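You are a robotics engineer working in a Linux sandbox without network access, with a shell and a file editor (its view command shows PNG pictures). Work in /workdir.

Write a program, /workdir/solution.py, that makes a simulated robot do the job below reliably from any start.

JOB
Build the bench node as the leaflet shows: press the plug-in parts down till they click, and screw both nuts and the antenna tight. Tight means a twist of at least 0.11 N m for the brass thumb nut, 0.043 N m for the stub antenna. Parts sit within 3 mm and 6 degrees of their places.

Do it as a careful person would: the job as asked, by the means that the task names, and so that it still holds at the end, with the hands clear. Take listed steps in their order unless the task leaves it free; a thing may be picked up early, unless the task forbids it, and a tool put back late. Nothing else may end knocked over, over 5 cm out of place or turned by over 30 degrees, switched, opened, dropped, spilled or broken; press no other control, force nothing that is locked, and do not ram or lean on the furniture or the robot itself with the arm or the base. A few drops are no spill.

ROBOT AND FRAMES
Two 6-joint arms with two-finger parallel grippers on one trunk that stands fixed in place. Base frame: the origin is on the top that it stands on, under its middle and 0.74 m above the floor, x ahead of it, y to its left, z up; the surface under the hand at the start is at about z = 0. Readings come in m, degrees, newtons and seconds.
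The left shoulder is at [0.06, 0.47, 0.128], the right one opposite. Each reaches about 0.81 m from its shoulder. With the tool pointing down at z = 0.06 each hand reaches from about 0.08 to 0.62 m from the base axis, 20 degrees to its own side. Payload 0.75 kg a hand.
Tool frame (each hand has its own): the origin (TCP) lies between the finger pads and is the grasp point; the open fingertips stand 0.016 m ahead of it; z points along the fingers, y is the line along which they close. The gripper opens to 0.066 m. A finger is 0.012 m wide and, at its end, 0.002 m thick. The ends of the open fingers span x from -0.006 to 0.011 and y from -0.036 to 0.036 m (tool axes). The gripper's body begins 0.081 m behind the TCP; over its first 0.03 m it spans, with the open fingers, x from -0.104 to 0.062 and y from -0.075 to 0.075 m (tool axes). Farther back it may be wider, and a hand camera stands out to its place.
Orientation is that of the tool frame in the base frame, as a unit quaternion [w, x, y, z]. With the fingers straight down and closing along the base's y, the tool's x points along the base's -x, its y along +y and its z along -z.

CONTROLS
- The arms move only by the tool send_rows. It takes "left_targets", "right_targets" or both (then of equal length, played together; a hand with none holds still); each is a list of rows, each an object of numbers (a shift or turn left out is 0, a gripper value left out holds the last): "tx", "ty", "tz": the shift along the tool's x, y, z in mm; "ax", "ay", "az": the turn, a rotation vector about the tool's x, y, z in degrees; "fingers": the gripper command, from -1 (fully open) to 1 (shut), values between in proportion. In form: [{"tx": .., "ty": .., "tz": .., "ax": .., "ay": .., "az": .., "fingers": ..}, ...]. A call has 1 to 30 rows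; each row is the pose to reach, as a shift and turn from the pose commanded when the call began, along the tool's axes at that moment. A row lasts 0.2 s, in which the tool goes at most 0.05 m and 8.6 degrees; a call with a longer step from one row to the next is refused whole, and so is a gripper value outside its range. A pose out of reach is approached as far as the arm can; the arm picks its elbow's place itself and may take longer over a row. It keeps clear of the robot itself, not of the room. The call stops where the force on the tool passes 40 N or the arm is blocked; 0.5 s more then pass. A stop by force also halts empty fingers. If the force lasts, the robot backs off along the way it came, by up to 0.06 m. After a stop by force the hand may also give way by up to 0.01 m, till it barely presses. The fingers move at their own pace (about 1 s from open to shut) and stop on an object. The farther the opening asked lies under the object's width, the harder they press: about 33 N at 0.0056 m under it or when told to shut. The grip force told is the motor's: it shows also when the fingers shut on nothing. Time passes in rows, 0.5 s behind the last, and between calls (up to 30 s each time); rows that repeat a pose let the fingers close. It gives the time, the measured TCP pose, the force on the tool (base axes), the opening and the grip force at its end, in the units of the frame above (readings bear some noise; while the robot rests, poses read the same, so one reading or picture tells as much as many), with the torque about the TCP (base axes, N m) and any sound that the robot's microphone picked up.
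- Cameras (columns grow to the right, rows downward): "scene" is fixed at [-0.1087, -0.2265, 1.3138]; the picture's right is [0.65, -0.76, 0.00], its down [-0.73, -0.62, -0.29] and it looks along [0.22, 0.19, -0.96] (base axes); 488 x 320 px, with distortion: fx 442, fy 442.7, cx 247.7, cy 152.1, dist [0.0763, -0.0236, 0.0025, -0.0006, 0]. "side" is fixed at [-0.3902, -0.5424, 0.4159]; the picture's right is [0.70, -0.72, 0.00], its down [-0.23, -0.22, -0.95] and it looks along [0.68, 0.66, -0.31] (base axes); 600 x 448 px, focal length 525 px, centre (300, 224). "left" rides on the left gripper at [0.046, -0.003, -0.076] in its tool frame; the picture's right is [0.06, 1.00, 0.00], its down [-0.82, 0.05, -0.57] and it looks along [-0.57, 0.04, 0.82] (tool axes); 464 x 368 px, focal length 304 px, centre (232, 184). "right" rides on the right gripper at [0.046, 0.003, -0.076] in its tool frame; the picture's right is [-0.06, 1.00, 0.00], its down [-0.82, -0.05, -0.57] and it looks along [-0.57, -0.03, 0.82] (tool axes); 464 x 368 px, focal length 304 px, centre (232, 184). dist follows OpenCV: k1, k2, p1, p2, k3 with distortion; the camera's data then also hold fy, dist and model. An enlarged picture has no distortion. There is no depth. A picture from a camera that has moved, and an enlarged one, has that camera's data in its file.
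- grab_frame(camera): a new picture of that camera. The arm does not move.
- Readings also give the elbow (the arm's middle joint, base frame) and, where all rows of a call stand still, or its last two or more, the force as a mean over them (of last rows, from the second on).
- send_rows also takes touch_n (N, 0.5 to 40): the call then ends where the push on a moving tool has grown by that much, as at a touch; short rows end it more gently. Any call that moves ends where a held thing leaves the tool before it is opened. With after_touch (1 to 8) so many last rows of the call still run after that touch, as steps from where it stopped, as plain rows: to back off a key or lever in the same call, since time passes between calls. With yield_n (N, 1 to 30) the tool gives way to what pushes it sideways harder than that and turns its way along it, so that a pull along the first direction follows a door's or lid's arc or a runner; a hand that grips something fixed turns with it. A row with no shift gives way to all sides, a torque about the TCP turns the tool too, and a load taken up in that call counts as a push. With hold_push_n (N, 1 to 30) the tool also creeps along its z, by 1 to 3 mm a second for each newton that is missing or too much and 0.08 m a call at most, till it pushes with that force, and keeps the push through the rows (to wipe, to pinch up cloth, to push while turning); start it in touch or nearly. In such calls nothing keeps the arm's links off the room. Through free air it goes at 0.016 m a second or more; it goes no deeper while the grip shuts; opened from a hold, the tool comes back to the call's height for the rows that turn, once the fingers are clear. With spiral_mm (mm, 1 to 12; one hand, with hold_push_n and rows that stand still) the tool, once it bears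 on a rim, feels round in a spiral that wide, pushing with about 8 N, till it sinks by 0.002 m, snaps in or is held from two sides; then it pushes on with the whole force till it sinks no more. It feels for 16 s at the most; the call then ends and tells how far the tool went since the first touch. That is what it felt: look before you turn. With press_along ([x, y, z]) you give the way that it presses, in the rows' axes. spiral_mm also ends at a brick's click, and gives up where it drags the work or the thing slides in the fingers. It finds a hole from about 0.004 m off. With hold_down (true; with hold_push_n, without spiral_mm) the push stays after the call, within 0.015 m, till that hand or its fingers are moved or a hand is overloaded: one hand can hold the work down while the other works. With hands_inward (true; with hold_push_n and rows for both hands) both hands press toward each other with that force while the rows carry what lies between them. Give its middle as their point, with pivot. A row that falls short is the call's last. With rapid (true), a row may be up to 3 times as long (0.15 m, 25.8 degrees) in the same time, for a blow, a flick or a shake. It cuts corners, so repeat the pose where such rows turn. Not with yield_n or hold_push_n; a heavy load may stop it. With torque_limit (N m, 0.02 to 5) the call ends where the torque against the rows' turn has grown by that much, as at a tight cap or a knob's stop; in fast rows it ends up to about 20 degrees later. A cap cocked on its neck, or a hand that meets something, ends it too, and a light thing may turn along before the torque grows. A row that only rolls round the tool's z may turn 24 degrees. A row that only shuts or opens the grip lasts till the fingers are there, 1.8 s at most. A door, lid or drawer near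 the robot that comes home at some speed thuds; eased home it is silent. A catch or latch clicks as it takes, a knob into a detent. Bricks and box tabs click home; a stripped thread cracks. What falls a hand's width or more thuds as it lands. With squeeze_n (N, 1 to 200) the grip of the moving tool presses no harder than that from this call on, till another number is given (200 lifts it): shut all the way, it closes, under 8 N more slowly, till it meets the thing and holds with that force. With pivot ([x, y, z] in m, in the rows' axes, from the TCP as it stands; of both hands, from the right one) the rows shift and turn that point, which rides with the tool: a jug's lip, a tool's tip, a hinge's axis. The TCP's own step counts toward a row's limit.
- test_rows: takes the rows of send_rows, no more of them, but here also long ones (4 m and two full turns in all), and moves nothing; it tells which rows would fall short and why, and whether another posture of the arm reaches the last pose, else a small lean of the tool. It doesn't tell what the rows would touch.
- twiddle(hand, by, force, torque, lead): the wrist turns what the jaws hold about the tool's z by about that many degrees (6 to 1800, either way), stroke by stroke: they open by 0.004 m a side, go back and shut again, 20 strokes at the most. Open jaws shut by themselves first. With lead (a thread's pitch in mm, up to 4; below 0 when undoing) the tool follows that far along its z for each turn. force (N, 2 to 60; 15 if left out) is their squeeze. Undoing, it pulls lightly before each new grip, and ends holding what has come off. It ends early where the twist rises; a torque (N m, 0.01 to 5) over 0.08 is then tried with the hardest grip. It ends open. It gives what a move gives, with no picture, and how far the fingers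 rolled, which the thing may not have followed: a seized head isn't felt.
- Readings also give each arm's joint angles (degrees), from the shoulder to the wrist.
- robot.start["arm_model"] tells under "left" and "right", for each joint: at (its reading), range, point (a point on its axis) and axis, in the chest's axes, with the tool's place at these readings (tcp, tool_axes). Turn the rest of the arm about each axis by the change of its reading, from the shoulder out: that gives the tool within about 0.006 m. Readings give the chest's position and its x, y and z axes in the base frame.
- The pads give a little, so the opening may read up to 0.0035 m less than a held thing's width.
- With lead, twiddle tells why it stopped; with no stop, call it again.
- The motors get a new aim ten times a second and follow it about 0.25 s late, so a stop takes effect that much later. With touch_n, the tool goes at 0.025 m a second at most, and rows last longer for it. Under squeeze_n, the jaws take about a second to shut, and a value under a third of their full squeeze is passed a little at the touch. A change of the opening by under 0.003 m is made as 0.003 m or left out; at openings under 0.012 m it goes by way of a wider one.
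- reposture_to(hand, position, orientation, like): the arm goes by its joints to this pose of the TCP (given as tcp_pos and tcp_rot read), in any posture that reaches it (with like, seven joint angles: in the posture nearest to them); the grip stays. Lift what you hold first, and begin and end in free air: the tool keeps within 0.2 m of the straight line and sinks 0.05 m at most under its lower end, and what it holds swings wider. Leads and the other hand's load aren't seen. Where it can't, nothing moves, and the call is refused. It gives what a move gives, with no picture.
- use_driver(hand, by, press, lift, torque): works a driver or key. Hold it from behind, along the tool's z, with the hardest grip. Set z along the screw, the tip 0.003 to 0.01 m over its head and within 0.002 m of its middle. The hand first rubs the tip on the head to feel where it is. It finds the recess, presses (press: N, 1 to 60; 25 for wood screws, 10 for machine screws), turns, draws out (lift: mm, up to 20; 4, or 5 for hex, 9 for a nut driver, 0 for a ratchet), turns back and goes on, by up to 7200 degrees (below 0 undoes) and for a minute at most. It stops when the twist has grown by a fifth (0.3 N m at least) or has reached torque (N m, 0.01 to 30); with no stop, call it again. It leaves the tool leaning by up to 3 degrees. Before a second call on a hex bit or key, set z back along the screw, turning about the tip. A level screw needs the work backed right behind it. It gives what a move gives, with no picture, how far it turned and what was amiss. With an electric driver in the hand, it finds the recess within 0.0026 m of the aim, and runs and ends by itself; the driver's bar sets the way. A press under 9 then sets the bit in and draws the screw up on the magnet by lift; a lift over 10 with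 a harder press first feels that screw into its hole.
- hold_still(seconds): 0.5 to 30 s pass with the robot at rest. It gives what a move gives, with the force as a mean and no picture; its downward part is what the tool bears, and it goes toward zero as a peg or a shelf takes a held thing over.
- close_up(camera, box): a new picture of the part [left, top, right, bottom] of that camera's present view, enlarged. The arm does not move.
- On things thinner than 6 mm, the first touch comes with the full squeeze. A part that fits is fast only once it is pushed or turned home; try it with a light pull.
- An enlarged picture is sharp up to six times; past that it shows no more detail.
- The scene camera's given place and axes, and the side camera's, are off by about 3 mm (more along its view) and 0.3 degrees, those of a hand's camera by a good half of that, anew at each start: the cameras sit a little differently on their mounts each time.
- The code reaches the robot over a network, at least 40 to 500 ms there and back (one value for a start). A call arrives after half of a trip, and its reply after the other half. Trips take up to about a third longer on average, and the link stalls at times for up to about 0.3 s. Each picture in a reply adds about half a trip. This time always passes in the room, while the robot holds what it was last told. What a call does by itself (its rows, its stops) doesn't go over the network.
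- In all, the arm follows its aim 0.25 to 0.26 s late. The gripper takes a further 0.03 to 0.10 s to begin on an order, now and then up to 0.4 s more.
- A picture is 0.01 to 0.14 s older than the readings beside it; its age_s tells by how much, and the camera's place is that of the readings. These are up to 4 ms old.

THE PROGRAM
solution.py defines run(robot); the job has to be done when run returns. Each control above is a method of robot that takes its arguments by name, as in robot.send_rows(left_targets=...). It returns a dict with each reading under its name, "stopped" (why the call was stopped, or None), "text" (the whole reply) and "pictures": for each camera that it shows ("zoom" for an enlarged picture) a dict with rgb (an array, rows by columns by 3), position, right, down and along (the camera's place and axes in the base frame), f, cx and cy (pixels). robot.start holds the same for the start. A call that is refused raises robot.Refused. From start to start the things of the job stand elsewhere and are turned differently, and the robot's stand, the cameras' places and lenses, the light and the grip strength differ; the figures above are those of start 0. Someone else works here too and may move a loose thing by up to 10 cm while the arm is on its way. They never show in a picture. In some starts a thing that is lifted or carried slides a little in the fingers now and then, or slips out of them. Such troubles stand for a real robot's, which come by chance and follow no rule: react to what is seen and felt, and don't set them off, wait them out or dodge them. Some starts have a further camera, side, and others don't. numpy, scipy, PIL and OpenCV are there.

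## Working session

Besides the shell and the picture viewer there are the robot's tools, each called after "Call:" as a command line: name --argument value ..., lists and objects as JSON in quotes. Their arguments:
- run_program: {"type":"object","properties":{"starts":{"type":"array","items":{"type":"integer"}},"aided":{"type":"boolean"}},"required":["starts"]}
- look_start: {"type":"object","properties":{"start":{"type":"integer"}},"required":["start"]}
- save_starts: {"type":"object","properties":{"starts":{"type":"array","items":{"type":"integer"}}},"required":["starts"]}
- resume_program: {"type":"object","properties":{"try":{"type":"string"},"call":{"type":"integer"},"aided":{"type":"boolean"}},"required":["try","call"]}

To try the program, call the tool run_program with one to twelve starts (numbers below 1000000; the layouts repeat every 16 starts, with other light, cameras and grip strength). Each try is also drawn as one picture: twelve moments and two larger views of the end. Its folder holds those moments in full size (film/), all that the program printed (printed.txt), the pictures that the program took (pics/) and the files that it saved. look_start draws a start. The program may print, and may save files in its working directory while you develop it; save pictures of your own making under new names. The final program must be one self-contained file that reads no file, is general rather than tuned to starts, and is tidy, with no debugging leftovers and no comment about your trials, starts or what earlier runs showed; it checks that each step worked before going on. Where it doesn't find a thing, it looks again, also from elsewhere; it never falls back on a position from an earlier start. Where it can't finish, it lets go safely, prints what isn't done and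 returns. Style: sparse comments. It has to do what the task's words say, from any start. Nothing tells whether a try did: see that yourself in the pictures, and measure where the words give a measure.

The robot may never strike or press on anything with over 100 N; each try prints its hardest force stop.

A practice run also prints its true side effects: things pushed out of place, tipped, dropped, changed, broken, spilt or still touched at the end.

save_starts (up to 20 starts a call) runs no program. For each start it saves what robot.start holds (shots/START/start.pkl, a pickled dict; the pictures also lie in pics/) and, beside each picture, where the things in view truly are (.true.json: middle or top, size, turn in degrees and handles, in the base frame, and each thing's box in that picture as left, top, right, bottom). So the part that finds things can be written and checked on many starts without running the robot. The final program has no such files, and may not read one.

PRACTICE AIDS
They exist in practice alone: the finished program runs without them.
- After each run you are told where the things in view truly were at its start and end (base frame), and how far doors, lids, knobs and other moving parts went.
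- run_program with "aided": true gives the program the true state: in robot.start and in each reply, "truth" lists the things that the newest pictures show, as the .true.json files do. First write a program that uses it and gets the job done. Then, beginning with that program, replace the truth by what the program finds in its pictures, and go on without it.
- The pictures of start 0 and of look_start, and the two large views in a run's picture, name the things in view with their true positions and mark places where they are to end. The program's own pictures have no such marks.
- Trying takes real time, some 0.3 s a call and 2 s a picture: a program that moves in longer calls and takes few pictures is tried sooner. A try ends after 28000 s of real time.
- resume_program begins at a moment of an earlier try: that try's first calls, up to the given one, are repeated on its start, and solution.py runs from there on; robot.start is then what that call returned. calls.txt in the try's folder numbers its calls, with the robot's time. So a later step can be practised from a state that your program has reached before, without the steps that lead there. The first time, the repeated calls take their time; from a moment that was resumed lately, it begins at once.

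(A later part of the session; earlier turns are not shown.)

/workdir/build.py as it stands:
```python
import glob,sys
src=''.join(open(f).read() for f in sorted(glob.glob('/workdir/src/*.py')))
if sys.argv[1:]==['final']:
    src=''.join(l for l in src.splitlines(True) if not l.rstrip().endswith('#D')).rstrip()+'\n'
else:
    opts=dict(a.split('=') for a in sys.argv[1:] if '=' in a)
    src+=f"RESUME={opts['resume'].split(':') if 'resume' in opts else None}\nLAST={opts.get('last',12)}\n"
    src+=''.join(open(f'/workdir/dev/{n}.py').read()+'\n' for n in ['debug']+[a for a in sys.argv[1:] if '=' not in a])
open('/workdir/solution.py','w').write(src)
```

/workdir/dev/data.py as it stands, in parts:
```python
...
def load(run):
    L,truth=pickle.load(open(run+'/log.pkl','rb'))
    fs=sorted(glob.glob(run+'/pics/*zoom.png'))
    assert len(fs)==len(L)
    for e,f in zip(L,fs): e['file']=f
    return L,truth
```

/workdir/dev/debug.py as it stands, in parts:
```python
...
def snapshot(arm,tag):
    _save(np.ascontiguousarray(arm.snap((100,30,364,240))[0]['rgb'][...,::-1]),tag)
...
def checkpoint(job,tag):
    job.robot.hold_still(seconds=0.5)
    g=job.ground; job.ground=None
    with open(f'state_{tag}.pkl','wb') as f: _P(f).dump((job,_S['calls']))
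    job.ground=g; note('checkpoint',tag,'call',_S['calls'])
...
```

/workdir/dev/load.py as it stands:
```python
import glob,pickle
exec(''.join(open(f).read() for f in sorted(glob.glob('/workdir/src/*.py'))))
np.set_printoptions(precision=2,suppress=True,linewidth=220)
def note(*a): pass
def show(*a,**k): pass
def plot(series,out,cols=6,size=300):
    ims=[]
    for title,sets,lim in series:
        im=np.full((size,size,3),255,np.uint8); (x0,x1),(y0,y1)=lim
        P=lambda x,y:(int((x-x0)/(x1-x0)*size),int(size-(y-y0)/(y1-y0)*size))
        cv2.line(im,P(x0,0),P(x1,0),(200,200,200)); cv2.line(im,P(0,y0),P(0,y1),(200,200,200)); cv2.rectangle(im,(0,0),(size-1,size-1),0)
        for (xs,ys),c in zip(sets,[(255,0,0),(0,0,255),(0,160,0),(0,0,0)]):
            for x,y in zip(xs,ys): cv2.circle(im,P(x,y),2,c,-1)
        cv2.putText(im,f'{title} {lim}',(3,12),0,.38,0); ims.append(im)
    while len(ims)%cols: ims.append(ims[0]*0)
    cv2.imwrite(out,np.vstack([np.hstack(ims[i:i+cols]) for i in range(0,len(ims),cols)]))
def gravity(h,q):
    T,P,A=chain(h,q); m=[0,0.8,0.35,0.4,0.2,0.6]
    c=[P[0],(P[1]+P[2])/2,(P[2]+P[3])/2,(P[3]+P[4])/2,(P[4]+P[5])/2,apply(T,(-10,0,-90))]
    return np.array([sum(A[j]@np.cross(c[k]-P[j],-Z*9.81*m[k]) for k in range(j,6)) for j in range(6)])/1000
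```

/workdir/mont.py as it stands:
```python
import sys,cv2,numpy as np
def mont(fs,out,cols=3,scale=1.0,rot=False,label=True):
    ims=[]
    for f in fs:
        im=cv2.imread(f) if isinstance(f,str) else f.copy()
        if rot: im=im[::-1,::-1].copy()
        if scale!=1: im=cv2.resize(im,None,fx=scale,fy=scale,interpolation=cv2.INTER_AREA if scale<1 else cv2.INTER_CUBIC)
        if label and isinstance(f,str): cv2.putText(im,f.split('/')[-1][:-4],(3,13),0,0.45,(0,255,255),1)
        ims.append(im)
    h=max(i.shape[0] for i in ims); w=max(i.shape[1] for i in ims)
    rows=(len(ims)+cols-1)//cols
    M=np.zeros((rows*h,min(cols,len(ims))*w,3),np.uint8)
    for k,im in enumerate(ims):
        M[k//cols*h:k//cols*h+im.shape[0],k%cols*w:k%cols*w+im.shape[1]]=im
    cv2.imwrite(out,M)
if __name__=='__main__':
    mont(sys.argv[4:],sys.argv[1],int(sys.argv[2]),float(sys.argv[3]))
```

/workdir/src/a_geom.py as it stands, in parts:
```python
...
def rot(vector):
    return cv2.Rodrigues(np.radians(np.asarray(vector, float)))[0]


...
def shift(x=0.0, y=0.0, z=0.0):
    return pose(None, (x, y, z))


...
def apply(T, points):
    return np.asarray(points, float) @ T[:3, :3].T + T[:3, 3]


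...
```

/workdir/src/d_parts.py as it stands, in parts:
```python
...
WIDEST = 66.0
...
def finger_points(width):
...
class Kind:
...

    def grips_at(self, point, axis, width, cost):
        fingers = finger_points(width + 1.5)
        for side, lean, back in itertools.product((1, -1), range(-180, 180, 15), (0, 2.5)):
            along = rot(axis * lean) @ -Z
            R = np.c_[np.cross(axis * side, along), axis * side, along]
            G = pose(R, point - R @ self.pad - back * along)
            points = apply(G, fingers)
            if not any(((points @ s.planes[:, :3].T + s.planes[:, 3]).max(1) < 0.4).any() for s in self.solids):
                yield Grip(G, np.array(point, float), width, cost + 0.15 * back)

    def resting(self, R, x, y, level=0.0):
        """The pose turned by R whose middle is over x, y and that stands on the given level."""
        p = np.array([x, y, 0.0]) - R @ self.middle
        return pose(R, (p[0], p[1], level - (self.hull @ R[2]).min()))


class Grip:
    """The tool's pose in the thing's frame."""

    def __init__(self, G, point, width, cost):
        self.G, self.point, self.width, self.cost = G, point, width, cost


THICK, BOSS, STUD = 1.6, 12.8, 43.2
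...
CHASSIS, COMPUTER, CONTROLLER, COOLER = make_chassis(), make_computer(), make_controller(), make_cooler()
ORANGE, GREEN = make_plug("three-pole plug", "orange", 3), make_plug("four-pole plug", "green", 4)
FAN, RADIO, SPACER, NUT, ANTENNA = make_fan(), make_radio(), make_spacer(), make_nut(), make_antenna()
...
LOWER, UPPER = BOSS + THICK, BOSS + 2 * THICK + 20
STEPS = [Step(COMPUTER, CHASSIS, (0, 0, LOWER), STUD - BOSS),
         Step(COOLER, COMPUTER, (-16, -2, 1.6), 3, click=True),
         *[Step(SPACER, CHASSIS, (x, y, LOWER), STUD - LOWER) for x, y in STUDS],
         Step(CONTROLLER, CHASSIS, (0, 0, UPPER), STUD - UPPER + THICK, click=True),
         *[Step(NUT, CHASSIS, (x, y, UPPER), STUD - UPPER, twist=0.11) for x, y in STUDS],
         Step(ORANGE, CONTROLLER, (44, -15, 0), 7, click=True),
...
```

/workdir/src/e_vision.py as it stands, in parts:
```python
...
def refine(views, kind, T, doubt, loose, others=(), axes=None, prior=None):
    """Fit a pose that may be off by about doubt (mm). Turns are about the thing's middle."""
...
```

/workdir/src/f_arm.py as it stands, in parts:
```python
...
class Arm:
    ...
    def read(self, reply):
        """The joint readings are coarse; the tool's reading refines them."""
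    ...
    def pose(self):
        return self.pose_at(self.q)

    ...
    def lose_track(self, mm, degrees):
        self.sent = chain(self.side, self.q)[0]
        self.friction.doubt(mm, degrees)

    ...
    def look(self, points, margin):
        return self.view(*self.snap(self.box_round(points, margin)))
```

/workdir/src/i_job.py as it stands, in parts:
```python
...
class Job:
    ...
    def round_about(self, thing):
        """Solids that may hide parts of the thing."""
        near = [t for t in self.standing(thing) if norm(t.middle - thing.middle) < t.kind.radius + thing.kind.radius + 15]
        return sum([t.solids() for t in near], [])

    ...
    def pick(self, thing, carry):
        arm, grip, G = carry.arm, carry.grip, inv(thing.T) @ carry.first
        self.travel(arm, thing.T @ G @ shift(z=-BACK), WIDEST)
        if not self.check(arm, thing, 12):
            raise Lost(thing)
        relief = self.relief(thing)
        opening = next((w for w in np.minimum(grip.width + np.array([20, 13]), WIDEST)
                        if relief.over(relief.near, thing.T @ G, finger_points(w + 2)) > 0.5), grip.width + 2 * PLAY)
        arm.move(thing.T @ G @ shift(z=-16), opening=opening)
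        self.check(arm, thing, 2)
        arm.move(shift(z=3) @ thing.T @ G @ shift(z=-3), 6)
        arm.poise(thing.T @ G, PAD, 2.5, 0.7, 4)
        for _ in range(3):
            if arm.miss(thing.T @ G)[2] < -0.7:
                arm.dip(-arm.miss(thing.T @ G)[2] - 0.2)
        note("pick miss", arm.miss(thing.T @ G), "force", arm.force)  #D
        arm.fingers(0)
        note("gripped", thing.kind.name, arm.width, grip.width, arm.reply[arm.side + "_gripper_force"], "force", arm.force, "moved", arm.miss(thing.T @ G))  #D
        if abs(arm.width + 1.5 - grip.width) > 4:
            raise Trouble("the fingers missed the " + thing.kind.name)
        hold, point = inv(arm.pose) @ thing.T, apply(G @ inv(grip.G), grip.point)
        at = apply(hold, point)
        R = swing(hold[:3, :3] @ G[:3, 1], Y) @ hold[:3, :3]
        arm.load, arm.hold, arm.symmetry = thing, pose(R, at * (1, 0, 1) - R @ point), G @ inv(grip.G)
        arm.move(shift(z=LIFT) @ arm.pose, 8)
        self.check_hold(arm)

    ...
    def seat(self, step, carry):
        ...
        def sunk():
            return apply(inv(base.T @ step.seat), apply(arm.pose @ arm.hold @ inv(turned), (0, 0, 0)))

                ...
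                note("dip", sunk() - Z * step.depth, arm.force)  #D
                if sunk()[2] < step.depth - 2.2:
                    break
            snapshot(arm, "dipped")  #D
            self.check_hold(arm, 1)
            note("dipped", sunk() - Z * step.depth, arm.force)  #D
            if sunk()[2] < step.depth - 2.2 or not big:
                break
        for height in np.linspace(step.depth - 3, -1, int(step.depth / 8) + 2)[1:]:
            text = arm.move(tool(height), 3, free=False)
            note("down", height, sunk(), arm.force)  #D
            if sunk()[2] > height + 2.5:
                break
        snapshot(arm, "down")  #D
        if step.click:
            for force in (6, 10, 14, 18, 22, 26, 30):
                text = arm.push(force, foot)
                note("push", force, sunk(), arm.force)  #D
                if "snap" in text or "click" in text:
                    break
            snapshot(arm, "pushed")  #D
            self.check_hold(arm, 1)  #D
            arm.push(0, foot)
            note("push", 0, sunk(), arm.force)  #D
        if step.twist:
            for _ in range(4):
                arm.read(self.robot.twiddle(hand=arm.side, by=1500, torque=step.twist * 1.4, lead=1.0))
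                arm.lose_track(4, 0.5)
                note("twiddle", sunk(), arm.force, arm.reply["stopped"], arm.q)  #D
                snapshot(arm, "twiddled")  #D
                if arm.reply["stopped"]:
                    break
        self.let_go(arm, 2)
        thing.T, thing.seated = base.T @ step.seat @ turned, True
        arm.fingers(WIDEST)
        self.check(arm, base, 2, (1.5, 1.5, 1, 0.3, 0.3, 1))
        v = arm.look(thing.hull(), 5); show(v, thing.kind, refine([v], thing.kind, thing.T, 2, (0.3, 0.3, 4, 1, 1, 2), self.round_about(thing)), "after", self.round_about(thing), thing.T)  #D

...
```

```bash
cd /workdir && sed -n 234,244p runs/014_start1/log.txt | cut -c1-170; tail -9 runs/014_start1/trace.txt | cut -c1-200; python3 mont.py /tmp/a.png 3 1.2 runs/014_start1/dbg/094_check.jpg runs/014_start1/dbg/095_check.jpg runs/014_start1/film/11_519s.png
```

```text
[305 496s c9] ===== controller board
[305 496s c9] plan controller board left final False cost 0.98 3.89 lean 24.55 24.00 w 31
[308 504s c9] #94 check controller board sup 0.78 len 1129 d [-0.29  0.07  0.29] [-0.13 -0.21  0.03]
[310 506s c9] #95 check controller board sup 0.80 len 980 d [ 0.24 -0.16  0.09] [-0.06  0.03 -0.09]
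[311 508s c9]    poise 0 [-0.95 -1.46] 6.63 0.34
[312 510s c9]    poise 1 [-0.31  1.76] 4.13 0.54
[313 511s c9]    poise 2 [-0.31  1.76] 4.06 0.55
[314 512s c9]    poise 3 [-0.4   1.41] 3.92 0.67
[315 513s c9]    poise 4 [-0.35  1.31] 3.83 0.76
[318 517s c9] pick miss [ 0.19  3.09 -3.29] force [0.8 1.1 9.7]
[319 519s c9] gripped controller board 41.80 31 29.70 force [0.68 0.93 7.29] moved [ 0.13  2.14 -0.95]
309 l d [-1.91  2.53  2.18 -1.87 -5.27  1.12] way [-1  1  1 -1 -1  1] err [ 0.14  0.15 -0.38  0.11  0.55 -0.02] mm [ 0.78 -0.12  0.82] st [-0.04 -0.28  0.21 -0.07 -0.41 -0.12  1.24  1.1   1.78  0.99  
311 l d [-0.94  0.85  1.01 -0.81 -2.26  0.43] way [-1  1  1 -1 -1  1] err [-0.11 -0.19 -0.05  0.26 -0.15 -0.35] mm [ 0.49 -0.64  0.9 ] st [-0.01 -0.22  0.22 -0.18 -0.34 -0.03  1.25  1.11  1.79  0.99  
312 l d [-0.24  0.84 -0.25  0.    0.    0.  ] way [-1  1 -1  0  0  0] err [ 0.04 -0.03 -0.31 -0.23  0.03 -0.11] mm [ 0.5  -2.24  1.64] st [-0.02 -0.21  0.33 -0.17 -0.34 -0.03  1.25  1.11  1.69  0.99  
313 l d [0.06 0.   0.33 0.   0.   0.  ] way [1 0 1 0 0 0] err [-0.06  0.01 -0.33  0.   -0.    0.  ] mm [ 0.45 -2.1   1.22] st [-0.01 -0.22  0.42 -0.18 -0.34 -0.03  1.32  1.11  1.76  0.99  0.95  1.61]
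314 l d [0.06 0.   0.34 0.   0.   0.  ] way [1 0 1 0 0 0] err [ 0.02 -0.   -0.26 -0.1   0.01  0.  ] mm [ 0.54 -1.73  1.15] st [-0.02 -0.22  0.48 -0.18 -0.34 -0.03  1.31  1.11  1.8   0.99  0.95  1.61]
315 l d [0.   0.   0.27 0.   0.   0.  ] way [0 0 1 0 0 0] err [-0.   -0.   -0.25  0.    0.   -0.1 ] mm [ 0.62 -1.55  0.97] st [-0.02 -0.22  0.52 -0.19 -0.34 -0.03  1.31  1.11  1.83  0.99  0.95  1.61]
316 l d [0.  0.6 0.  0.  0.  0. ] way [0 1 1 0 0 0] err [ 0.1  -0.66  0.22 -0.46 -0.21  0.03] mm [ 0.04 -1.2   3.6 ] st [-0.02 -0.22  0.52 -0.19 -0.34 -0.03  1.31  1.11  1.83  0.99  0.95  1.61]
317 l d [0.   0.59 0.   0.   0.   0.  ] way [0 1 0 1 1 0] err [ 0.09 -0.52  0.05 -0.32 -0.02 -0.01] mm [ 0.2  -1.19  3.36] st [-0.02 -0.22  0.52 -0.19 -0.34 -0.03  1.31  1.11  1.83  0.99  0.95  1.61]
318 l d [0.   0.55 0.   0.   0.   0.  ] way [-1  1  0  1  0  0] err [ 0.05 -0.44 -0.   -0.3   0.01  0.  ] mm [ 0.01 -1.29  3.09] st [-0.02 -0.22  0.52 -0.19 -0.34 -0.03  1.31  1.11  1.83  0.99  0.95  
```

View /tmp/a.png

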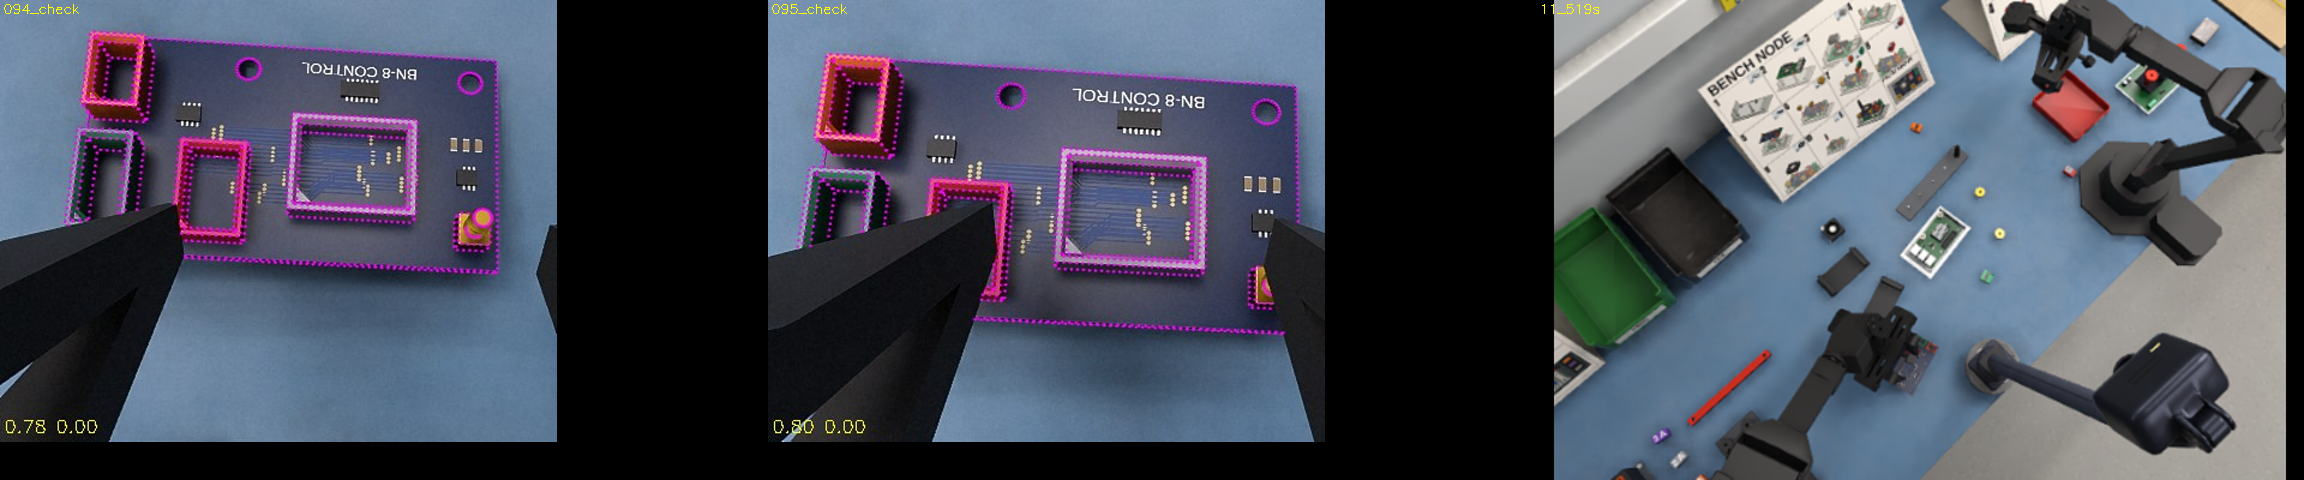

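```bash
cd /workdir && grep -h "reply" runs/014_start5/log.txt | cut -c1-200 | head; grep -A60 "===== controller" runs/014_start5/log.txt | grep -v poise | cut -c1-150 | tail -32; tail -20 runs/014_start5/log.txt | cut -c1-150; cat runs/014_start5/printed.txt | head -30
```

```text
[163 276s c6]   reply send_rows heard: snap
[263 404s c7] gripped controller board 23.70 25 29.00 force [-1.07  0.27  3.6 ] moved [-0.55  0.81 -0.58]
[265 406s c7] #85 hold controller board sup 0.77 len 887 d [-0.04 -0.02  0.08] [-0.16  0.13  0.42]
[267 412s c7] sight_base views 1
[268 412s c8] #86 check chassis sup 0.72 len 118 d [-1.27  1.74  1.01] [ 0.13  0.16 -0.07]
[269 412s c8] #87 hold controller board sup 0.78 len 886 d [ 0.09 -0.01  0.08] [0.09 0.08 0.01]
[272 417s c8] #88 hold controller board sup 0.79 len 888 d [-0.06 -0.03  0.06] [ 0.14 -0.03  0.02]
[278 425s c8] hover [-0.05  0.03  1.58] [-0.39 -0.08 -0.14] [-0.6  1.8 -1.3]
[280 427s c8] dip [ 0.29  0.14 -1.44] [-1.   3.5  0. ]
[281 428s c8] dip [ 1.08  0.53 -1.86] [-0.2  2.3  0.6]
[282 429s c8] dip [ 1.07  0.53 -1.94] [-0.6  2.3  0.9]
[284 429s c8] #91 hold controller board sup 0.78 len 886 d [ 0.04  0.   -0.02] [-0.04  0.05 -0.06]
[284 429s c8] dipped [ 1.04  0.53 -1.92] [-0.6  2.3  0.9]
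[286 431s c8] #92 hold controller board sup 0.79 len 886 d [-0.    0.    0.03] [ 0.05 -0.01  0.01]
[287 432s c8] hover [0.65 0.34 2.24] [-0.09  0.1   0.05] [-2.   5.3 -0.4]
[289 434s c8] dip [ 0.87  0.5  -1.3 ] [-0.9  4.7 -0.7]
[290 435s c8] dip [ 0.91  0.25 -2.68] [-1.8  4.2  0.8]
[292 435s c8] #95 hold controller board sup 0.79 len 888 d [-0.07  0.01  0.03] [ 0.06 -0.04 -0.03]
[292 435s c8] dipped [ 0.98  0.26 -2.71] [-1.8  4.2  0.8]
[293 437s c8] down 3.20 [0.1  0.5  4.74] [ 3.3 -8.1  0.2]
[294 438s c8] down -1.00 [ 0.03 -0.06  0.58] [ 0.4 -0.4  5. ]
[296 440s c8] push 6 [ 0.07 -0.06  0.51] [ 0.51 -0.65  5.77]
[297 442s c8] push 10 [-0.08  0.19  0.12] [-0.17  0.11  7.79]
[298 444s c8] push 14 [-0.08  0.18 -0.01] [ 0.31 -2.74 14.32]
[299 446s c8] push 18 [-0.02  0.22 -0.21] [ 0.13 -3.18 16.24]
[300 448s c8] push 22 [-0.1   0.31 -0.13] [ 0.67 -5.88 21.08]
[301 449s c8] push 26 [-0.21  0.27 -0.42] [ 1.42 -8.66 24.2 ]
[302 451s c8] push 30 [-0.12  0.27 -0.46] [ 1.77 -8.64 28.94]
[304 451s c8] #98 hold controller board sup 0.78 len 928 d [-0.02 -0.07 -0.38] [ 1.44  0.7  -0.23]
[305 453s c8] push 0 [-0.    0.41  0.01] [-0.29  0.82 -0.28]
[309 458s c8] #99 check chassis sup 0.92 len 249 d [-0.18 -1.01 -2.46] [-0.07  0.1   0.02]
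[310 458s c8] #100 after controller board sup 0.82 len 1132 d [0.93 0.64 2.04] [-0.18  0.99 -0.19]
[311 460s c8] checkpoint 5 call 311
[287 432s c8]    poise 1 [-0.12  0.35] 2.25 0.26
[287 432s c8] hover [0.65 0.34 2.24] [-0.09  0.1   0.05] [-2.   5.3 -0.4]
[289 434s c8] dip [ 0.87  0.5  -1.3 ] [-0.9  4.7 -0.7]
[290 435s c8] dip [ 0.91  0.25 -2.68] [-1.8  4.2  0.8]
[292 435s c8] #95 hold controller board sup 0.79 len 888 d [-0.07  0.01  0.03] [ 0.06 -0.04 -0.03]
[292 435s c8] dipped [ 0.98  0.26 -2.71] [-1.8  4.2  0.8]
[293 437s c8] down 3.20 [0.1  0.5  4.74] [ 3.3 -8.1  0.2]
[294 438s c8] down -1.00 [ 0.03 -0.06  0.58] [ 0.4 -0.4  5. ]
[296 440s c8] push 6 [ 0.07 -0.06  0.51] [ 0.51 -0.65  5.77]
[297 442s c8] push 10 [-0.08  0.19  0.12] [-0.17  0.11  7.79]
[298 444s c8] push 14 [-0.08  0.18 -0.01] [ 0.31 -2.74 14.32]
[299 446s c8] push 18 [-0.02  0.22 -0.21] [ 0.13 -3.18 16.24]
[300 448s c8] push 22 [-0.1   0.31 -0.13] [ 0.67 -5.88 21.08]
[301 449s c8] push 26 [-0.21  0.27 -0.42] [ 1.42 -8.66 24.2 ]
[302 451s c8] push 30 [-0.12  0.27 -0.46] [ 1.77 -8.64 28.94]
[304 451s c8] #98 hold controller board sup 0.78 len 928 d [-0.02 -0.07 -0.38] [ 1.44  0.7  -0.23]
[305 453s c8] push 0 [-0.    0.41  0.01] [-0.29  0.82 -0.28]
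[309 458s c8] #99 check chassis sup 0.92 len 249 d [-0.18 -1.01 -2.46] [-0.07  0.1   0.02]
[310 458s c8] #100 after controller board sup 0.82 len 1132 d [0.93 0.64 2.04] [-0.18  0.99 -0.19]
[311 460s c8] checkpoint 5 call 311
```

```bash
cd /workdir && python3 - <<'E'
s=open('src/d_parts.py').read()
a=s.index('    def grips_at'); b=s.index('    def resting')
s=s[:a]+'''    def touches(self, points):
        return any(((points @ s.planes[:, :3].T + s.planes[:, 3]).max(1) < 0.4).any() for s in self.solids)

    def grips_at(self, point, axis, width, cost):
        fingers = [finger_points(min(width + play, WIDEST)) for play in (1.5, 7, 11, 15, 19, 23)]
        for side, lean, back in itertools.product((1, -1), range(-180, 180, 15), (0, 2.5)):
            along = rot(axis * lean) @ -Z
            R = np.c_[np.cross(axis * side, along), axis * side, along]
            G = pose(R, point - R @ self.pad - back * along)
            free = next((n for n, points in enumerate(fingers) if self.touches(apply(G, points))), len(fingers))
            if free > 1:
                yield Grip(G, np.array(point, float), width, width + max(4 * free - 4, 7), cost + 0.15 * back)

'''+s[b:]
s=s.replace('''    """The tool's pose in the thing's frame."""

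    def __init__(self, G, point, width, cost):
        self.G, self.point, self.width, self.cost = G, point, width, cost''','''    """The tool's pose in the thing's frame, and how far the fingers may open there."""

    def __init__(self, G, point, width, widest, cost):
        self.G, self.point, self.width, self.widest, self.cost = G, point, width, min(widest, WIDEST), cost''')
s=s.replace("STUD - UPPER + THICK, click=True)","STUD - UPPER + THICK)")
open('src/d_parts.py','w').write(s)
s=open('src/i_job.py').read()
s=s.replace("np.minimum(grip.width + np.array([20, 13]), WIDEST)","np.minimum(grip.width + np.array([20, 13]), grip.widest)")
s=s.replace("""        if step.click:
            for force in (6, 10, 14, 18, 22, 26, 30):""","""        if not step.twist:
            for force in (6, 10, 14, 18, 22, 26, 30, 34) if step.click else (8,):""")
s=s.replace("""        if step.twist:
            for _ in range(4):
                arm.read(self.robot.twiddle(hand=arm.side, by=1500, torque=step.twist * 1.4, lead=1.0))
                arm.lose_track(4, 0.5)
                note("twiddle", sunk(), arm.force, arm.reply["stopped"], arm.q)  #D
                snapshot(arm, "twiddled")  #D
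""","""        if step.twist:
            checkpoint(self, f"t{STEPS.index(step)}")  #D
            for _ in range(8):
                arm.read(self.robot.twiddle(hand=arm.side, by=720, torque=step.twist * 1.4, lead=0.8))
                arm.lose_track(4, 0.5)
                note("twiddle", sunk(), arm.force, arm.reply["stopped"], arm.q)  #D
                T = base.T @ step.seat @ shift(z=sunk()[2]); v = arm.look(apply(T, thing.kind.hull), 8); v.blockers = v.blockers[:4]; show(v, thing.kind, refine([v], thing.kind, T, 3, (1, 1, 4, 1, 1, 0.1), self.round_about(thing)), "twiddled", (), T)  #D
""")
s=s.replace("""        for height in np.linspace(step.depth - 3, -1, int(step.depth / 8) + 2)[1:]:""","""        for height in np.linspace(step.depth - 3, -1, int(step.depth / 8) + 2)[1:] if not step.twist else ():""")
open('src/i_job.py','w').write(s)
E
python3 build.py aided && python3 - <<'E'
import time;t=time.time()
exec(open('/workdir/dev/load.py').read()); print(time.time()-t)
for k in (CHASSIS,COMPUTER,CONTROLLER,COOLER,ORANGE,GREEN,FAN,RADIO,SPACER,NUT,ANTENNA): print(k.name,len(k.grips),sorted({(g.width,g.widest) for g in k.grips}))
E
```

```text
1.4069371223449707
chassis 24 [(3, 15), (3, 23)]
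computer board 96 [(58, 66.0)]
controller board 33 [(25, 45), (31, 38), (31, 39), (31, 43)]
cooler 192 [(20, 40), (28, 48)]
three-pole plug 192 [(12, 32), (16.6, 36.6)]
four-pole plug 192 [(12, 32), (21.6, 41.6)]
fan 192 [(36, 56)]
radio 192 [(16, 36), (24, 44)]
spacer 96 [(12, 32)]
nut 96 [(20, 40)]
antenna 96 [(10.8, 30.8)]
```

Call:
run_program --starts '[1,2,5,8]' --aided true

```text
start 1: the program ran to its end; ended at 964 s after 532 calls; force stops 1, the hardest at 40 N; side effects: nd control is still touched; nd three is still touched; picture: runs/016_start1/film.png
truly, at the start (base frame, m): node chassis middle [0.254, -0.097, 0.021], turned 99.0 degrees; computer board middle [0.237, 0.062, 0.031], turned -70.0 degrees; controller board middle [0.11, 0.099, 0.008], turned -74.0 degrees; nylon spacer middle [0.332, 0.217, 0.01], turned -58.0 degrees; nylon spacer middle [0.131, -0.164, 0.01], turned 33.0 degrees; chip cooler middle [0.121, -0.05, 0.008], turned 50.0 degrees; brass thumb nut middle [0.265, -0.236, 0.008], turned 30.0 degrees; brass thumb nut middle [0.174, -0.201, 0.008], turned 111.0 degrees; four-pole plug middle [0.129, -0.12, 0.006], turned -163.0 degrees; three-pole plug middle [0.465, -0.243, 0.006], turned 24.0 degrees; radio module middle [0.169, -0.404, 0.01], turned 99.0 degrees; clip-in fan middle [0.414, 0.038, 0.01], turned -1.0 degrees; stub antenna middle [0.359, -0.26, 0.033], turned 96.0 degrees; board rest middle [0.235, 0.067, 0.011], turned -70.0 degrees; board rest middle [0.335, 0.08, 0.011], turned -90.0 degrees; peg block middle [0.351, -0.182, 0.008], turned -84.0 degrees
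truly, at the end (base frame, m): node chassis middle [0.258, -0.095, 0.021], turned 84.0 degrees; computer board middle [0.258, -0.095, 0.022], turned 84.0 degrees; controller board middle [0.258, -0.095, 0.035], turned 84.0 degrees; nylon spacer middle [0.275, -0.142, 0.025], turned -164.0 degrees; nylon spacer middle [0.281, -0.084, 0.025], turned 24.0 degrees; chip cooler middle [0.258, -0.112, 0.025], turned -96.0 degrees; brass thumb nut middle [0.318, -0.144, 0.008], turned 23.0 degrees; brass thumb nut middle [0.281, -0.084, 0.048], turned 120.0 degrees; four-pole plug middle [0.129, -0.12, 0.006], turned -163.0 degrees; three-pole plug middle [0.27, -0.05, 0.051], turned 98.0 degrees; radio module middle [0.169, -0.404, 0.01], turned 99.0 degrees; clip-in fan middle [0.414, 0.038, 0.01], turned -1.0 degrees; stub antenna middle [0.359, -0.26, 0.033], turned 96.0 degrees; board rest middle [0.235, 0.067, 0.011], turned -70.0 degrees; board rest middle [0.335, 0.08, 0.011], turned -90.0 degrees; peg block middle [0.351, -0.182, 0.008], turned -84.0 degrees

start 2: the program ran to its end; ended at 1157 s after 772 calls; force stops 0; side effects: none; picture: runs/016_start2/film.png
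truly, at the start (base frame, m): node chassis middle [0.254, -0.03, 0.021], turned -99.0 degrees; computer board middle [0.257, 0.151, 0.031], turned -85.0 degrees; controller board middle [0.44, 0.207, 0.008], turned 61.0 degrees; nylon spacer middle [0.471, -0.045, 0.01], turned 163.0 degrees; nylon spacer middle [0.245, -0.164, 0.01], turned 32.0 degrees; chip cooler middle [0.064, 0.083, 0.008], turned 137.0 degrees; brass thumb nut middle [0.123, -0.09, 0.008], turned 107.0 degrees; brass thumb nut middle [0.373, -0.2, 0.008], turned 78.0 degrees; four-pole plug middle [0.309, -0.225, 0.006], turned -33.0 degrees; three-pole plug middle [0.137, -0.036, 0.006], turned 127.0 degrees; radio module middle [0.258, -0.261, 0.01], turned -112.0 degrees; clip-in fan middle [0.197, -0.153, 0.01], turned 166.0 degrees; stub antenna middle [0.379, -0.112, 0.033], turned 102.0 degrees; board rest middle [0.335, 0.13, 0.011], turned -90.0 degrees; peg block middle [0.363, -0.036, 0.008], turned -78.0 degrees; board rest middle [0.256, 0.157, 0.011], turned -85.0 degrees
truly, at the end (base frame, m): node chassis middle [0.254, -0.03, 0.021], turned -99.0 degrees; computer board middle [0.307, -0.04, 0.018], turned -96.0 degrees; controller board middle [0.299, -0.083, 0.022], turned -58.0 degrees; nylon spacer middle [0.24, 0.018, 0.023], turned 59.0 degrees; nylon spacer middle [0.231, -0.039, 0.023], turned 61.0 degrees; chip cooler middle [0.252, -0.024, 0.016], turned -93.0 degrees; brass thumb nut middle [0.23, 0.002, 0.016], turned -97.0 degrees; brass thumb nut middle [0.176, -0.017, 0.008], turned 44.0 degrees; four-pole plug middle [0.214, -0.095, 0.011], turned 75.0 degrees; three-pole plug middle [0.191, -0.101, 0.006], turned 110.0 degrees; radio module middle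 [0.203, -0.065, 0.012], turned 6.0 degrees; clip-in fan middle [0.26, -0.018, 0.034], turned -92.0 degrees; stub antenna middle [0.254, 0.008, 0.021], turned -77.0 degrees; peg block middle [0.363, -0.036, 0.008], turned -78.0 degrees; board rest middle [0.335, 0.13, 0.011], turned -90.0 degrees; board rest middle [0.256, 0.157, 0.011], turned -85.0 degrees

start 5: the program ran to its end; ended at 1316 s after 711 calls; force stops 0; side effects: none; picture: runs/016_start5/film.png
truly, at the start (base frame, m): node chassis middle [0.221, -0.033, 0.021], turned -95.0 degrees; computer board middle [0.246, 0.118, 0.031], turned -92.0 degrees; controller board middle [0.395, 0.267, 0.008], turned -143.0 degrees; nylon spacer middle [0.169, -0.284, 0.01], turned -69.0 degrees; nylon spacer middle [0.155, -0.186, 0.01], turned 134.0 degrees; chip cooler middle [0.285, 0.307, 0.008], turned -8.0 degrees; brass thumb nut middle [0.24, -0.216, 0.008], turned 167.0 degrees; brass thumb nut middle [0.364, -0.213, 0.008], turned -118.0 degrees; four-pole plug middle [0.103, -0.062, 0.006], turned -56.0 degrees; three-pole plug middle [0.415, -0.004, 0.006], turned -157.0 degrees; radio module middle [0.121, -0.149, 0.01], turned 87.0 degrees; clip-in fan middle [0.105, 0.022, 0.01], turned -176.0 degrees; stub antenna middle [0.354, -0.152, 0.033], turned 98.0 degrees; locking bar middle [0.315, 0.43, 0.006], turned -90.0 degrees; purple fuse carrier middle [0.331, 0.57, 0.013], turned -99.0 degrees; knurled nut middle [0.235, 0.446, 0.019], turned 90.0 degrees
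truly, at the end (base frame, m): node chassis middle [0.214, -0.028, 0.021], turned -96.0 degrees; computer board middle [0.214, -0.029, 0.022], turned -96.0 degrees; controller board middle [0.214, -0.028, 0.031], turned -95.0 degrees; nylon spacer middle [0.229, 0.062, 0.006], turned -142.0 degrees; nylon spacer middle [0.152, 0.001, 0.006], turned -142.0 degrees; chip cooler middle [0.214, -0.012, 0.024], turned 84.0 degrees; brass thumb nut middle [0.197, 0.019, 0.046], turned 62.0 degrees; brass thumb nut middle [0.128, -0.115, 0.008], turned 146.0 degrees; four-pole plug middle [0.181, -0.117, 0.006], turned 171.0 degrees; three-pole plug middle [0.327, 0.01, 0.017], turned 105.0 degrees; radio module middle [0.224, -0.048, 0.046], turned -95.0 degrees; clip-in fan middle [0.219, -0.013, 0.046], turned -95.0 degrees; stub antenna middle [0.272, 0.006, 0.009], turned -115.0 degrees; board rest middle [0.246, 0.124, 0.011], turned -92.0 degrees; peg block middle [0.343, -0.074, 0.008], turned -83.0 degrees; knurled nut middle [0.235, 0.446, 0.019], turned 90.0 degrees

start 8: the program ran to its end; ended at 600 s after 414 calls; force stops 0; side effects: none; picture: runs/016_start8/film.png
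truly, at the start (base frame, m): node chassis middle [0.232, -0.089, 0.021], turned -94.0 degrees; computer board middle [0.251, 0.093, 0.031], turned -85.0 degrees; controller board middle [0.359, 0.206, 0.008], turned -161.0 degrees; nylon spacer middle [0.158, -0.187, 0.01], turned 175.0 degrees; nylon spacer middle [0.245, 0.01, 0.01], turned 45.0 degrees; chip cooler middle [0.081, 0.027, 0.008], turned 176.0 degrees; brass thumb nut middle [0.459, 0.019, 0.008], turned -10.0 degrees; brass thumb nut middle [0.345, -0.267, 0.008], turned -155.0 degrees; four-pole plug middle [0.145, -0.111, 0.006], turned 60.0 degrees; three-pole plug middle [0.063, -0.107, 0.006], turned -170.0 degrees; radio module middle [0.145, -0.064, 0.01], turned -44.0 degrees; clip-in fan middle [0.15, -0.272, 0.01], turned 139.0 degrees; stub antenna middle [0.338, -0.206, 0.033], turned 98.0 degrees; purple fuse carrier middle [0.331, 0.52, 0.013], turned -99.0 degrees; grey fuse carrier middle [0.275, 0.52, 0.013], turned -84.0 degrees; locking bar middle [0.315, 0.38, 0.006], turned -90.0 degrees
truly, at the end (base frame, m): node chassis middle [0.232, -0.089, 0.021], turned -95.0 degrees; computer board middle [0.271, -0.104, 0.022], turned -95.0 degrees; controller board middle [0.234, -0.092, 0.038], turned -97.0 degrees; nylon spacer middle [0.213, -0.042, 0.023], turned 85.0 degrees; nylon spacer middle [0.208, -0.1, 0.023], turned 90.0 degrees; chip cooler middle [0.227, -0.079, 0.016], turned -95.0 degrees; brass thumb nut middle [0.329, 0.015, 0.008], turned 20.0 degrees; brass thumb nut middle [0.345, -0.267, 0.008], turned -155.0 degrees; four-pole plug middle [0.145, -0.111, 0.006], turned 60.0 degrees; three-pole plug middle [0.063, -0.107, 0.006], turned -170.0 degrees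; radio module middle [0.145, -0.064, 0.01], turned -44.0 degrees; clip-in fan middle [0.15, -0.272, 0.01], turned 139.0 degrees; stub antenna middle [0.338, -0.206, 0.033], turned 98.0 degrees; board rest middle [0.337, 0.087, 0.011], turned -90.0 degrees; board rest middle [0.251, 0.099, 0.011], turned -85.0 degrees; peg block middle [0.327, -0.128, 0.008], turned -82.0 degrees
```

```bash
cd /workdir && for s in 2 8; do echo "--- $s"; sed -n '/===== computer/,/===== cooler/p' runs/016_start$s/log.txt | grep -v poise | cut -c1-140; done
```

```text
--- 2
[51 135s c4] ===== computer board
[51 135s c4] plan computer board left final True cost 0.00 0.00 lean 0.00 0.03 w 58
[54 142s c5] #18 check computer board sup 0.73 len 845 d [-0.43  0.23 -2.68] [-1.39 -0.89  0.64]
[56 145s c5] #19 check computer board sup 0.66 len 906 d [ 0.33 -0.45  0.57] [ 0.46  0.54 -0.4 ]
[61 152s c5] pick miss [-1.07  1.24 -1.54] force [-2.   2.8  1.3]
[62 153s c5] gripped computer board 57.10 58 24.00 force [-1.84  2.74  1.73] moved [-1.19  1.46 -1.51]
[64 156s c5] #20 hold computer board sup 0.77 len 961 d [ 0.03  0.18 -1.09] [0.24 1.19 0.4 ]
[66 159s c5] sight_base views 1
[67 159s c5] #21 check chassis sup 0.24 len 97 d [-0.5   0.74 -1.8 ] [ 0.22 -0.07 -1.83]
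[68 159s c5] #22 hold computer board sup 0.80 len 963 d [-0.    0.03  0.13] [0.25 0.03 0.05]
[71 164s c5] #23 hold computer board sup 0.82 len 964 d [ 0.01 -0.   -0.02] [-0.   -0.    0.05]
[75 169s c5] hover [0.57 0.47 2.72] [ 0.12  0.01 -0.16] [ 4.4 -8.8 -0.7]
[77 171s c5] dip [-0.21 -1.55 -0.68] [-2.9  6.8  0.6]
[78 172s c5] dip [-0.09 -1.46 -0.72] [-2.7  7.1  2.6]
[79 174s c5] dip [-0.03 -1.46 -0.8 ] [-0.1 -1.4  8.4]
[81 174s c5] #26 hold computer board sup 0.81 len 964 d [-0.02 -0.   -0.02] [ 0.03 -0.02  0.01]
[81 174s c5] dipped [-0.01 -1.47 -0.78] [-0.1 -1.4  8.4]
[83 176s c5] #27 hold computer board sup 0.83 len 964 d [ 0.    0.01 -0.01] [ 0.02 -0.01 -0.01]
[87 181s c5] hover [0.07 0.09 2.43] [ 0.06  0.21 -0.07] [-1.1  4.4  0.9]
[89 182s c5] dip [-0.37  0.02 -1.09] [-3.5  6.9  0. ]
[90 184s c5] dip [-0.17  0.16 -1.05] [-0.9  3.1  5.1]
[91 185s c5] dip [-0.11  0.16 -1.04] [-0.5  3.6  6. ]
[93 185s c5] #30 hold computer board sup 0.81 len 964 d [-0.01 -0.01  0.  ] [0.01 0.02 0.01]
[93 185s c5] dipped [-0.11  0.14 -1.05] [-0.5  3.6  6. ]
[95 187s c5] #31 hold computer board sup 0.82 len 964 d [-0.01  0.01 -0.01] [-0.03  0.   -0.01]
[97 189s c5] hover [ 0.29 -0.21  1.92] [ 0.3  -0.11 -0.03] [-2.5  9.  -1.4]
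[99 191s c5] dip [ 1.46 -0.37 -0.82] [-3.2  7.1 -0.2]
[100 192s c5] dip [ 1.28 -0.47 -0.93] [-0.6  3.2  5.2]
[101 194s c5] dip [ 1.34 -0.47 -0.93] [0.1 1.9 6.3]
[103 194s c5] #34 hold computer board sup 0.82 len 964 d [ 0.   -0.01  0.01] [-0.01 -0.02  0.02]
[103 194s c5] dipped [ 1.34 -0.47 -0.93] [0.1 1.9 6.3]
[105 196s c5] #35 hold computer board sup 0.82 len 965 d [-0.    0.01  0.01] [ 0.04 -0.    0.01]
[111 203s c5] hover [0.76 0.52 3.16] [-0.33 -0.03  0.05] [ 2.7 -6.  -1.7]
[113 205s c5] dip [-0.03  0.75  0.82] [-3.   4.6  4.4]
[114 207s c5] dip [-0.12  0.77 -0.92] [-0.3 -0.3  9.7]
[115 208s c5] dip [-0.02  0.89 -1.38] [0.1 0.4 7.4]
[117 208s c6] #38 hold computer board sup 0.82 len 968 d [-0.06  0.05 -0.24] [ 0.37  0.39 -0.03]
[117 208s c6] dipped [-0.01  0.89 -1.13] [0.1 0.4 7.4]
[118 210s c6] down 20.30 [ 0.09  0.89 29.37] [ 3.1 -3.1  3.9]
[120 213s c6] push 8 [-0.52  0.56 29.41] [-2.52  6.09  2.97]
[122 213s c6] #41 hold computer board sup 0.82 len 966 d [-0.13  0.03 -0.05] [0.17 0.78 0.02]
[123 215s c6] push 0 [ 0.33  0.61 29.54] [ 1.01 -2.67  0.89]
[127 220s c6] #42 check chassis sup 0.43 len 280 d [ 1.51  0.07 -1.49] [ 0.09 -0.04  0.23]
[128 220s c6] #43 after computer board sup 0.19 len 801 d [-0.29  0.13  1.04] [-0.73  0.32  0.43]
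[129 222s c6] checkpoint 1 call 129
[129 222s c6] ===== cooler
--- 8
[53 151s c4] ===== computer board
[53 151s c4] plan computer board left final True cost 0.47 0.59 lean 0.00 0.56 w 58
[56 160s c5] #18 check computer board sup 0.80 len 887 d [-0.32 -0.   -0.31] [ 0.29 -0.97 -0.09]
[58 163s c5] #19 check computer board sup 0.79 len 895 d [0.07 0.2  0.01] [0.   0.27 0.11]
[63 170s c5] pick miss [-0.08  0.38  0.18] force [-0.2  1.2  0.4]
[64 171s c5] gripped computer board 57.00 58 31.50 force [0.16 1.13 4.23] moved [-0.22  0.37  0.39]
[66 174s c5] #20 hold computer board sup 0.77 len 846 d [0.18 0.03 0.2 ] [-0.26  0.05  0.34]
[66 174s c5] sight_base views 0
[67 174s c5] #21 check chassis sup 0.00 len 0 d [0. 0. 0.] [0. 0. 0.]
[68 174s c5] #22 hold computer board sup 0.76 len 844 d [ 0.01 -0.01 -0.03] [-0.03 -0.   -0.  ]
[71 181s c5] #23 hold computer board sup 0.77 len 845 d [ 0.05  0.   -0.  ] [-0.02 -0.11 -0.02]
[81 194s c5] hover [-0.05  0.35  1.17] [-0.37 -0.07 -0.05] [ 3.7 -8.8 -0.5]
[83 196s c5] dip [-0.99  0.8  -1.03] [ 2.  -7.3 11.9]
[84 196s c5] dip [-1.11  0.75 -0.86] [0.4 0.2 5.7]
[85 198s c5] dip [-1.12  0.95 -0.95] [-3.3  9.9 -0.7]
[87 198s c5] #26 hold computer board sup 0.77 len 845 d [ 0.11 -0.05 -0.19] [-0.39 -0.73 -0.02]
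[87 198s c5] dipped [-1.09  0.95 -0.75] [-3.3  9.9 -0.7]
[89 200s c5] #27 hold computer board sup 0.77 len 843 d [-0.01  0.   -0.01] [-0.02 -0.01 -0.01]
[99 212s c5] hover [0.12 0.24 3.27] [ 0.07 -0.01  0.18] [  3.1 -11.7  -0.2]
[101 214s c5] dip [ 0.29  0.09 -0.51] [0.5 2.2 4.5]
[102 215s c5] dip [ 0.54  0.17 -0.66] [ 2.2 -5.5 12.4]
[103 216s c5] dip [ 0.75  0.15 -0.55] [ 0.4 -0.2  7.4]
[105 216s c5] #30 hold computer board sup 0.76 len 843 d [ 0.08 -0.02 -0.06] [-0.08 -0.41  0.  ]
[105 216s c5] dipped [ 0.78  0.16 -0.49] [ 0.4 -0.2  7.4]
[107 218s c5] #31 hold computer board sup 0.77 len 843 d [-0.02 -0.01  0.02] [ 0.   -0.02  0.01]
[115 228s c5] hover [0.06 0.4  4.  ] [ 0.01  0.11 -0.07] [ 2.3 -7.2 -0.5]
[117 230s c5] dip [-1.11  0.34 -0.48] [-1.7  6.5  1.3]
[118 231s c5] dip [-0.94  0.44 -0.56] [-3.4 11.2  0. ]
[119 232s c5] dip [-0.74  0.46 -0.56] [-2.4  8.2  0.8]
[121 232s c5] #34 hold computer board sup 0.76 len 844 d [ 0.01 -0.   -0.02] [-0.03 -0.13 -0.02]
[121 232s c5] dipped [-0.74  0.46 -0.53] [-2.4  8.2  0.8]
[123 234s c6] #35 hold computer board sup 0.77 len 841 d [0.   0.01 0.  ] [-0.   -0.01 -0.01]
[124 236s c6] hover [ 0.35 -0.17  1.87] [-0.23 -0.08  0.14] [  4.1 -13.7  -0.1]
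[126 238s c6] dip [-0.18 -0.21 -0.82] [-0.8  2.   4.4]
[127 239s c6] dip [-0.08 -0.1  -0.79] [-1.6  5.6  3.2]
[128 240s c6] dip [ 0.09 -0.14 -0.75] [-2.5  5.4  3.8]
[130 240s c6] #38 hold computer board sup 0.76 len 845 d [ 0.09 -0.03 -0.05] [-0.11 -0.72  0.02]
[130 240s c6] dipped [ 0.09 -0.13 -0.7 ] [-2.5  5.4  3.8]
[131 243s c6] down 20.30 [ 1.57  0.57 30.05] [ 1.2 -3.2 -0.8]
[133 245s c6] push 8 [ 1.79  0.68 29.77] [-0.95  4.02  5.67]
[135 245s c6] #41 hold computer board sup 0.76 len 848 d [ 0.16 -0.04  0.  ] [-0.18 -1.37 -0.01]
[136 247s c6] push 0 [ 2.3   0.77 31.3 ] [ 0.87 -3.51  0.2 ]
[140 252s c6] #42 check chassis sup 0.49 len 465 d [-1.43 -2.01  2.72] [ 0.06 -0.07  0.1 ]
[141 252s c6] #43 after computer board sup 0.16 len 883 d [-0.19  0.03  0.26] [ 0.01 -0.69 -0.43]
[142 253s c6] checkpoint 1 call 142
[142 253s c6] ===== cooler
```

```bash
cd /workdir && for s in 1 2 5 8; do grep -E "\] (eye|cal )" runs/016_start$s/log.txt | awk '{k=$4" "$5; a[k]=$0} END{for(k in a) print a[k]}' | sort | cut -c1-220; done; cd runs; python3 ../mont.py /tmp/a.png 4 1 016_start2/dbg/0{19,20,21,24,28,29}*.jpg 016_start8/dbg/0{20,24,28,29,42,43}*.jpg
```

```text
[19 51s c3] cal right [ 0.01 -0.05 -0.41  2.55  0.68  1.25] [229.29  66.01  23.6 ] [ 5.97  3.41  3.7   6.79 11.21  5.21]
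[22 58s c3] eye left 0.96 [-0.75  0.87 -2.4 ] [0.04 0.06 0.03]
[36 104s c4] cal left [ 0.06  0.26 -0.14  0.15 -0.38 -0.7 ] [239.25  62.57  23.6 ] [ 5.47  4.12  4.52  7.27 11.56  4.74  1.47 11.45  1.14  1.42  2.47  0.77]
[6 14s c2] eye right 0.96 [ 0.79 -0.5   1.27] [-0.07  0.08 -0.03]
[19 48s c3] cal right [-0.1   0.57 -0.26 -6.6  -0.39 -2.72] [281.34 139.28  23.6 ] [ 2.48  8.91  3.61 11.27  0.98  3.39]
[23 61s c3] eye left 0.97 [ 1.27  1.19 -6.59] [0.04 0.06 0.11]
[36 98s c4] cal left [-1.3   0.34 -0.42  0.39 -2.22 -6.46] [258.78 147.64  23.6 ] [ 3.81 13.45  3.49  8.44  2.07  2.08  8.96  0.79 19.21  6.13  4.97  8.68]
[6 15s c2] eye right 0.95 [-0.03 -0.46  2.18] [-0.08  0.01 -0.02]
[20 55s c3] cal right [ 0.04  0.02 -0.15 -1.75 -0.7  -3.51] [255.47 115.96  23.6 ] [ 2.99  2.54  1.92 15.96  3.07  4.79]
[23 66s c3] eye left 0.95 [-0.9  -1.32 -0.8 ] [0.12 0.   0.23]
[37 103s c4] cal left [ 0.45  0.26 -0.52 -1.06  0.38 -1.12] [247.69 118.38  23.6 ] [ 2.8   2.44  2.23 16.    3.44  4.82  2.9   2.47  2.14  2.18  3.36  0.85]
[6 11s c2] eye right 0.95 [0.86 1.87 0.6 ] [-0.24  0.01  0.09]
[20 56s c3] cal right [ 0.06  0.07 -0.37 -3.5  -1.27  6.19] [268.54  86.85  23.6 ] [ 2.24  4.85  8.2  14.21  6.66  3.24]
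[23 65s c3] eye left 0.94 [ 1.64  1.02 -0.88] [0.01 0.04 0.13]
[38 112s c4] cal left [ 0.6   0.27 -0.57 -0.28  3.53  2.73] [245.75  95.13  23.6 ] [ 2.48  4.71  7.63 13.05  7.02  3.86  9.18 41.54  3.98  8.54 12.15 17.63]
[6 12s c2] eye right 0.93 [-2.26 -0.44  1.45] [-0.05  0.   -0.1 ]
```

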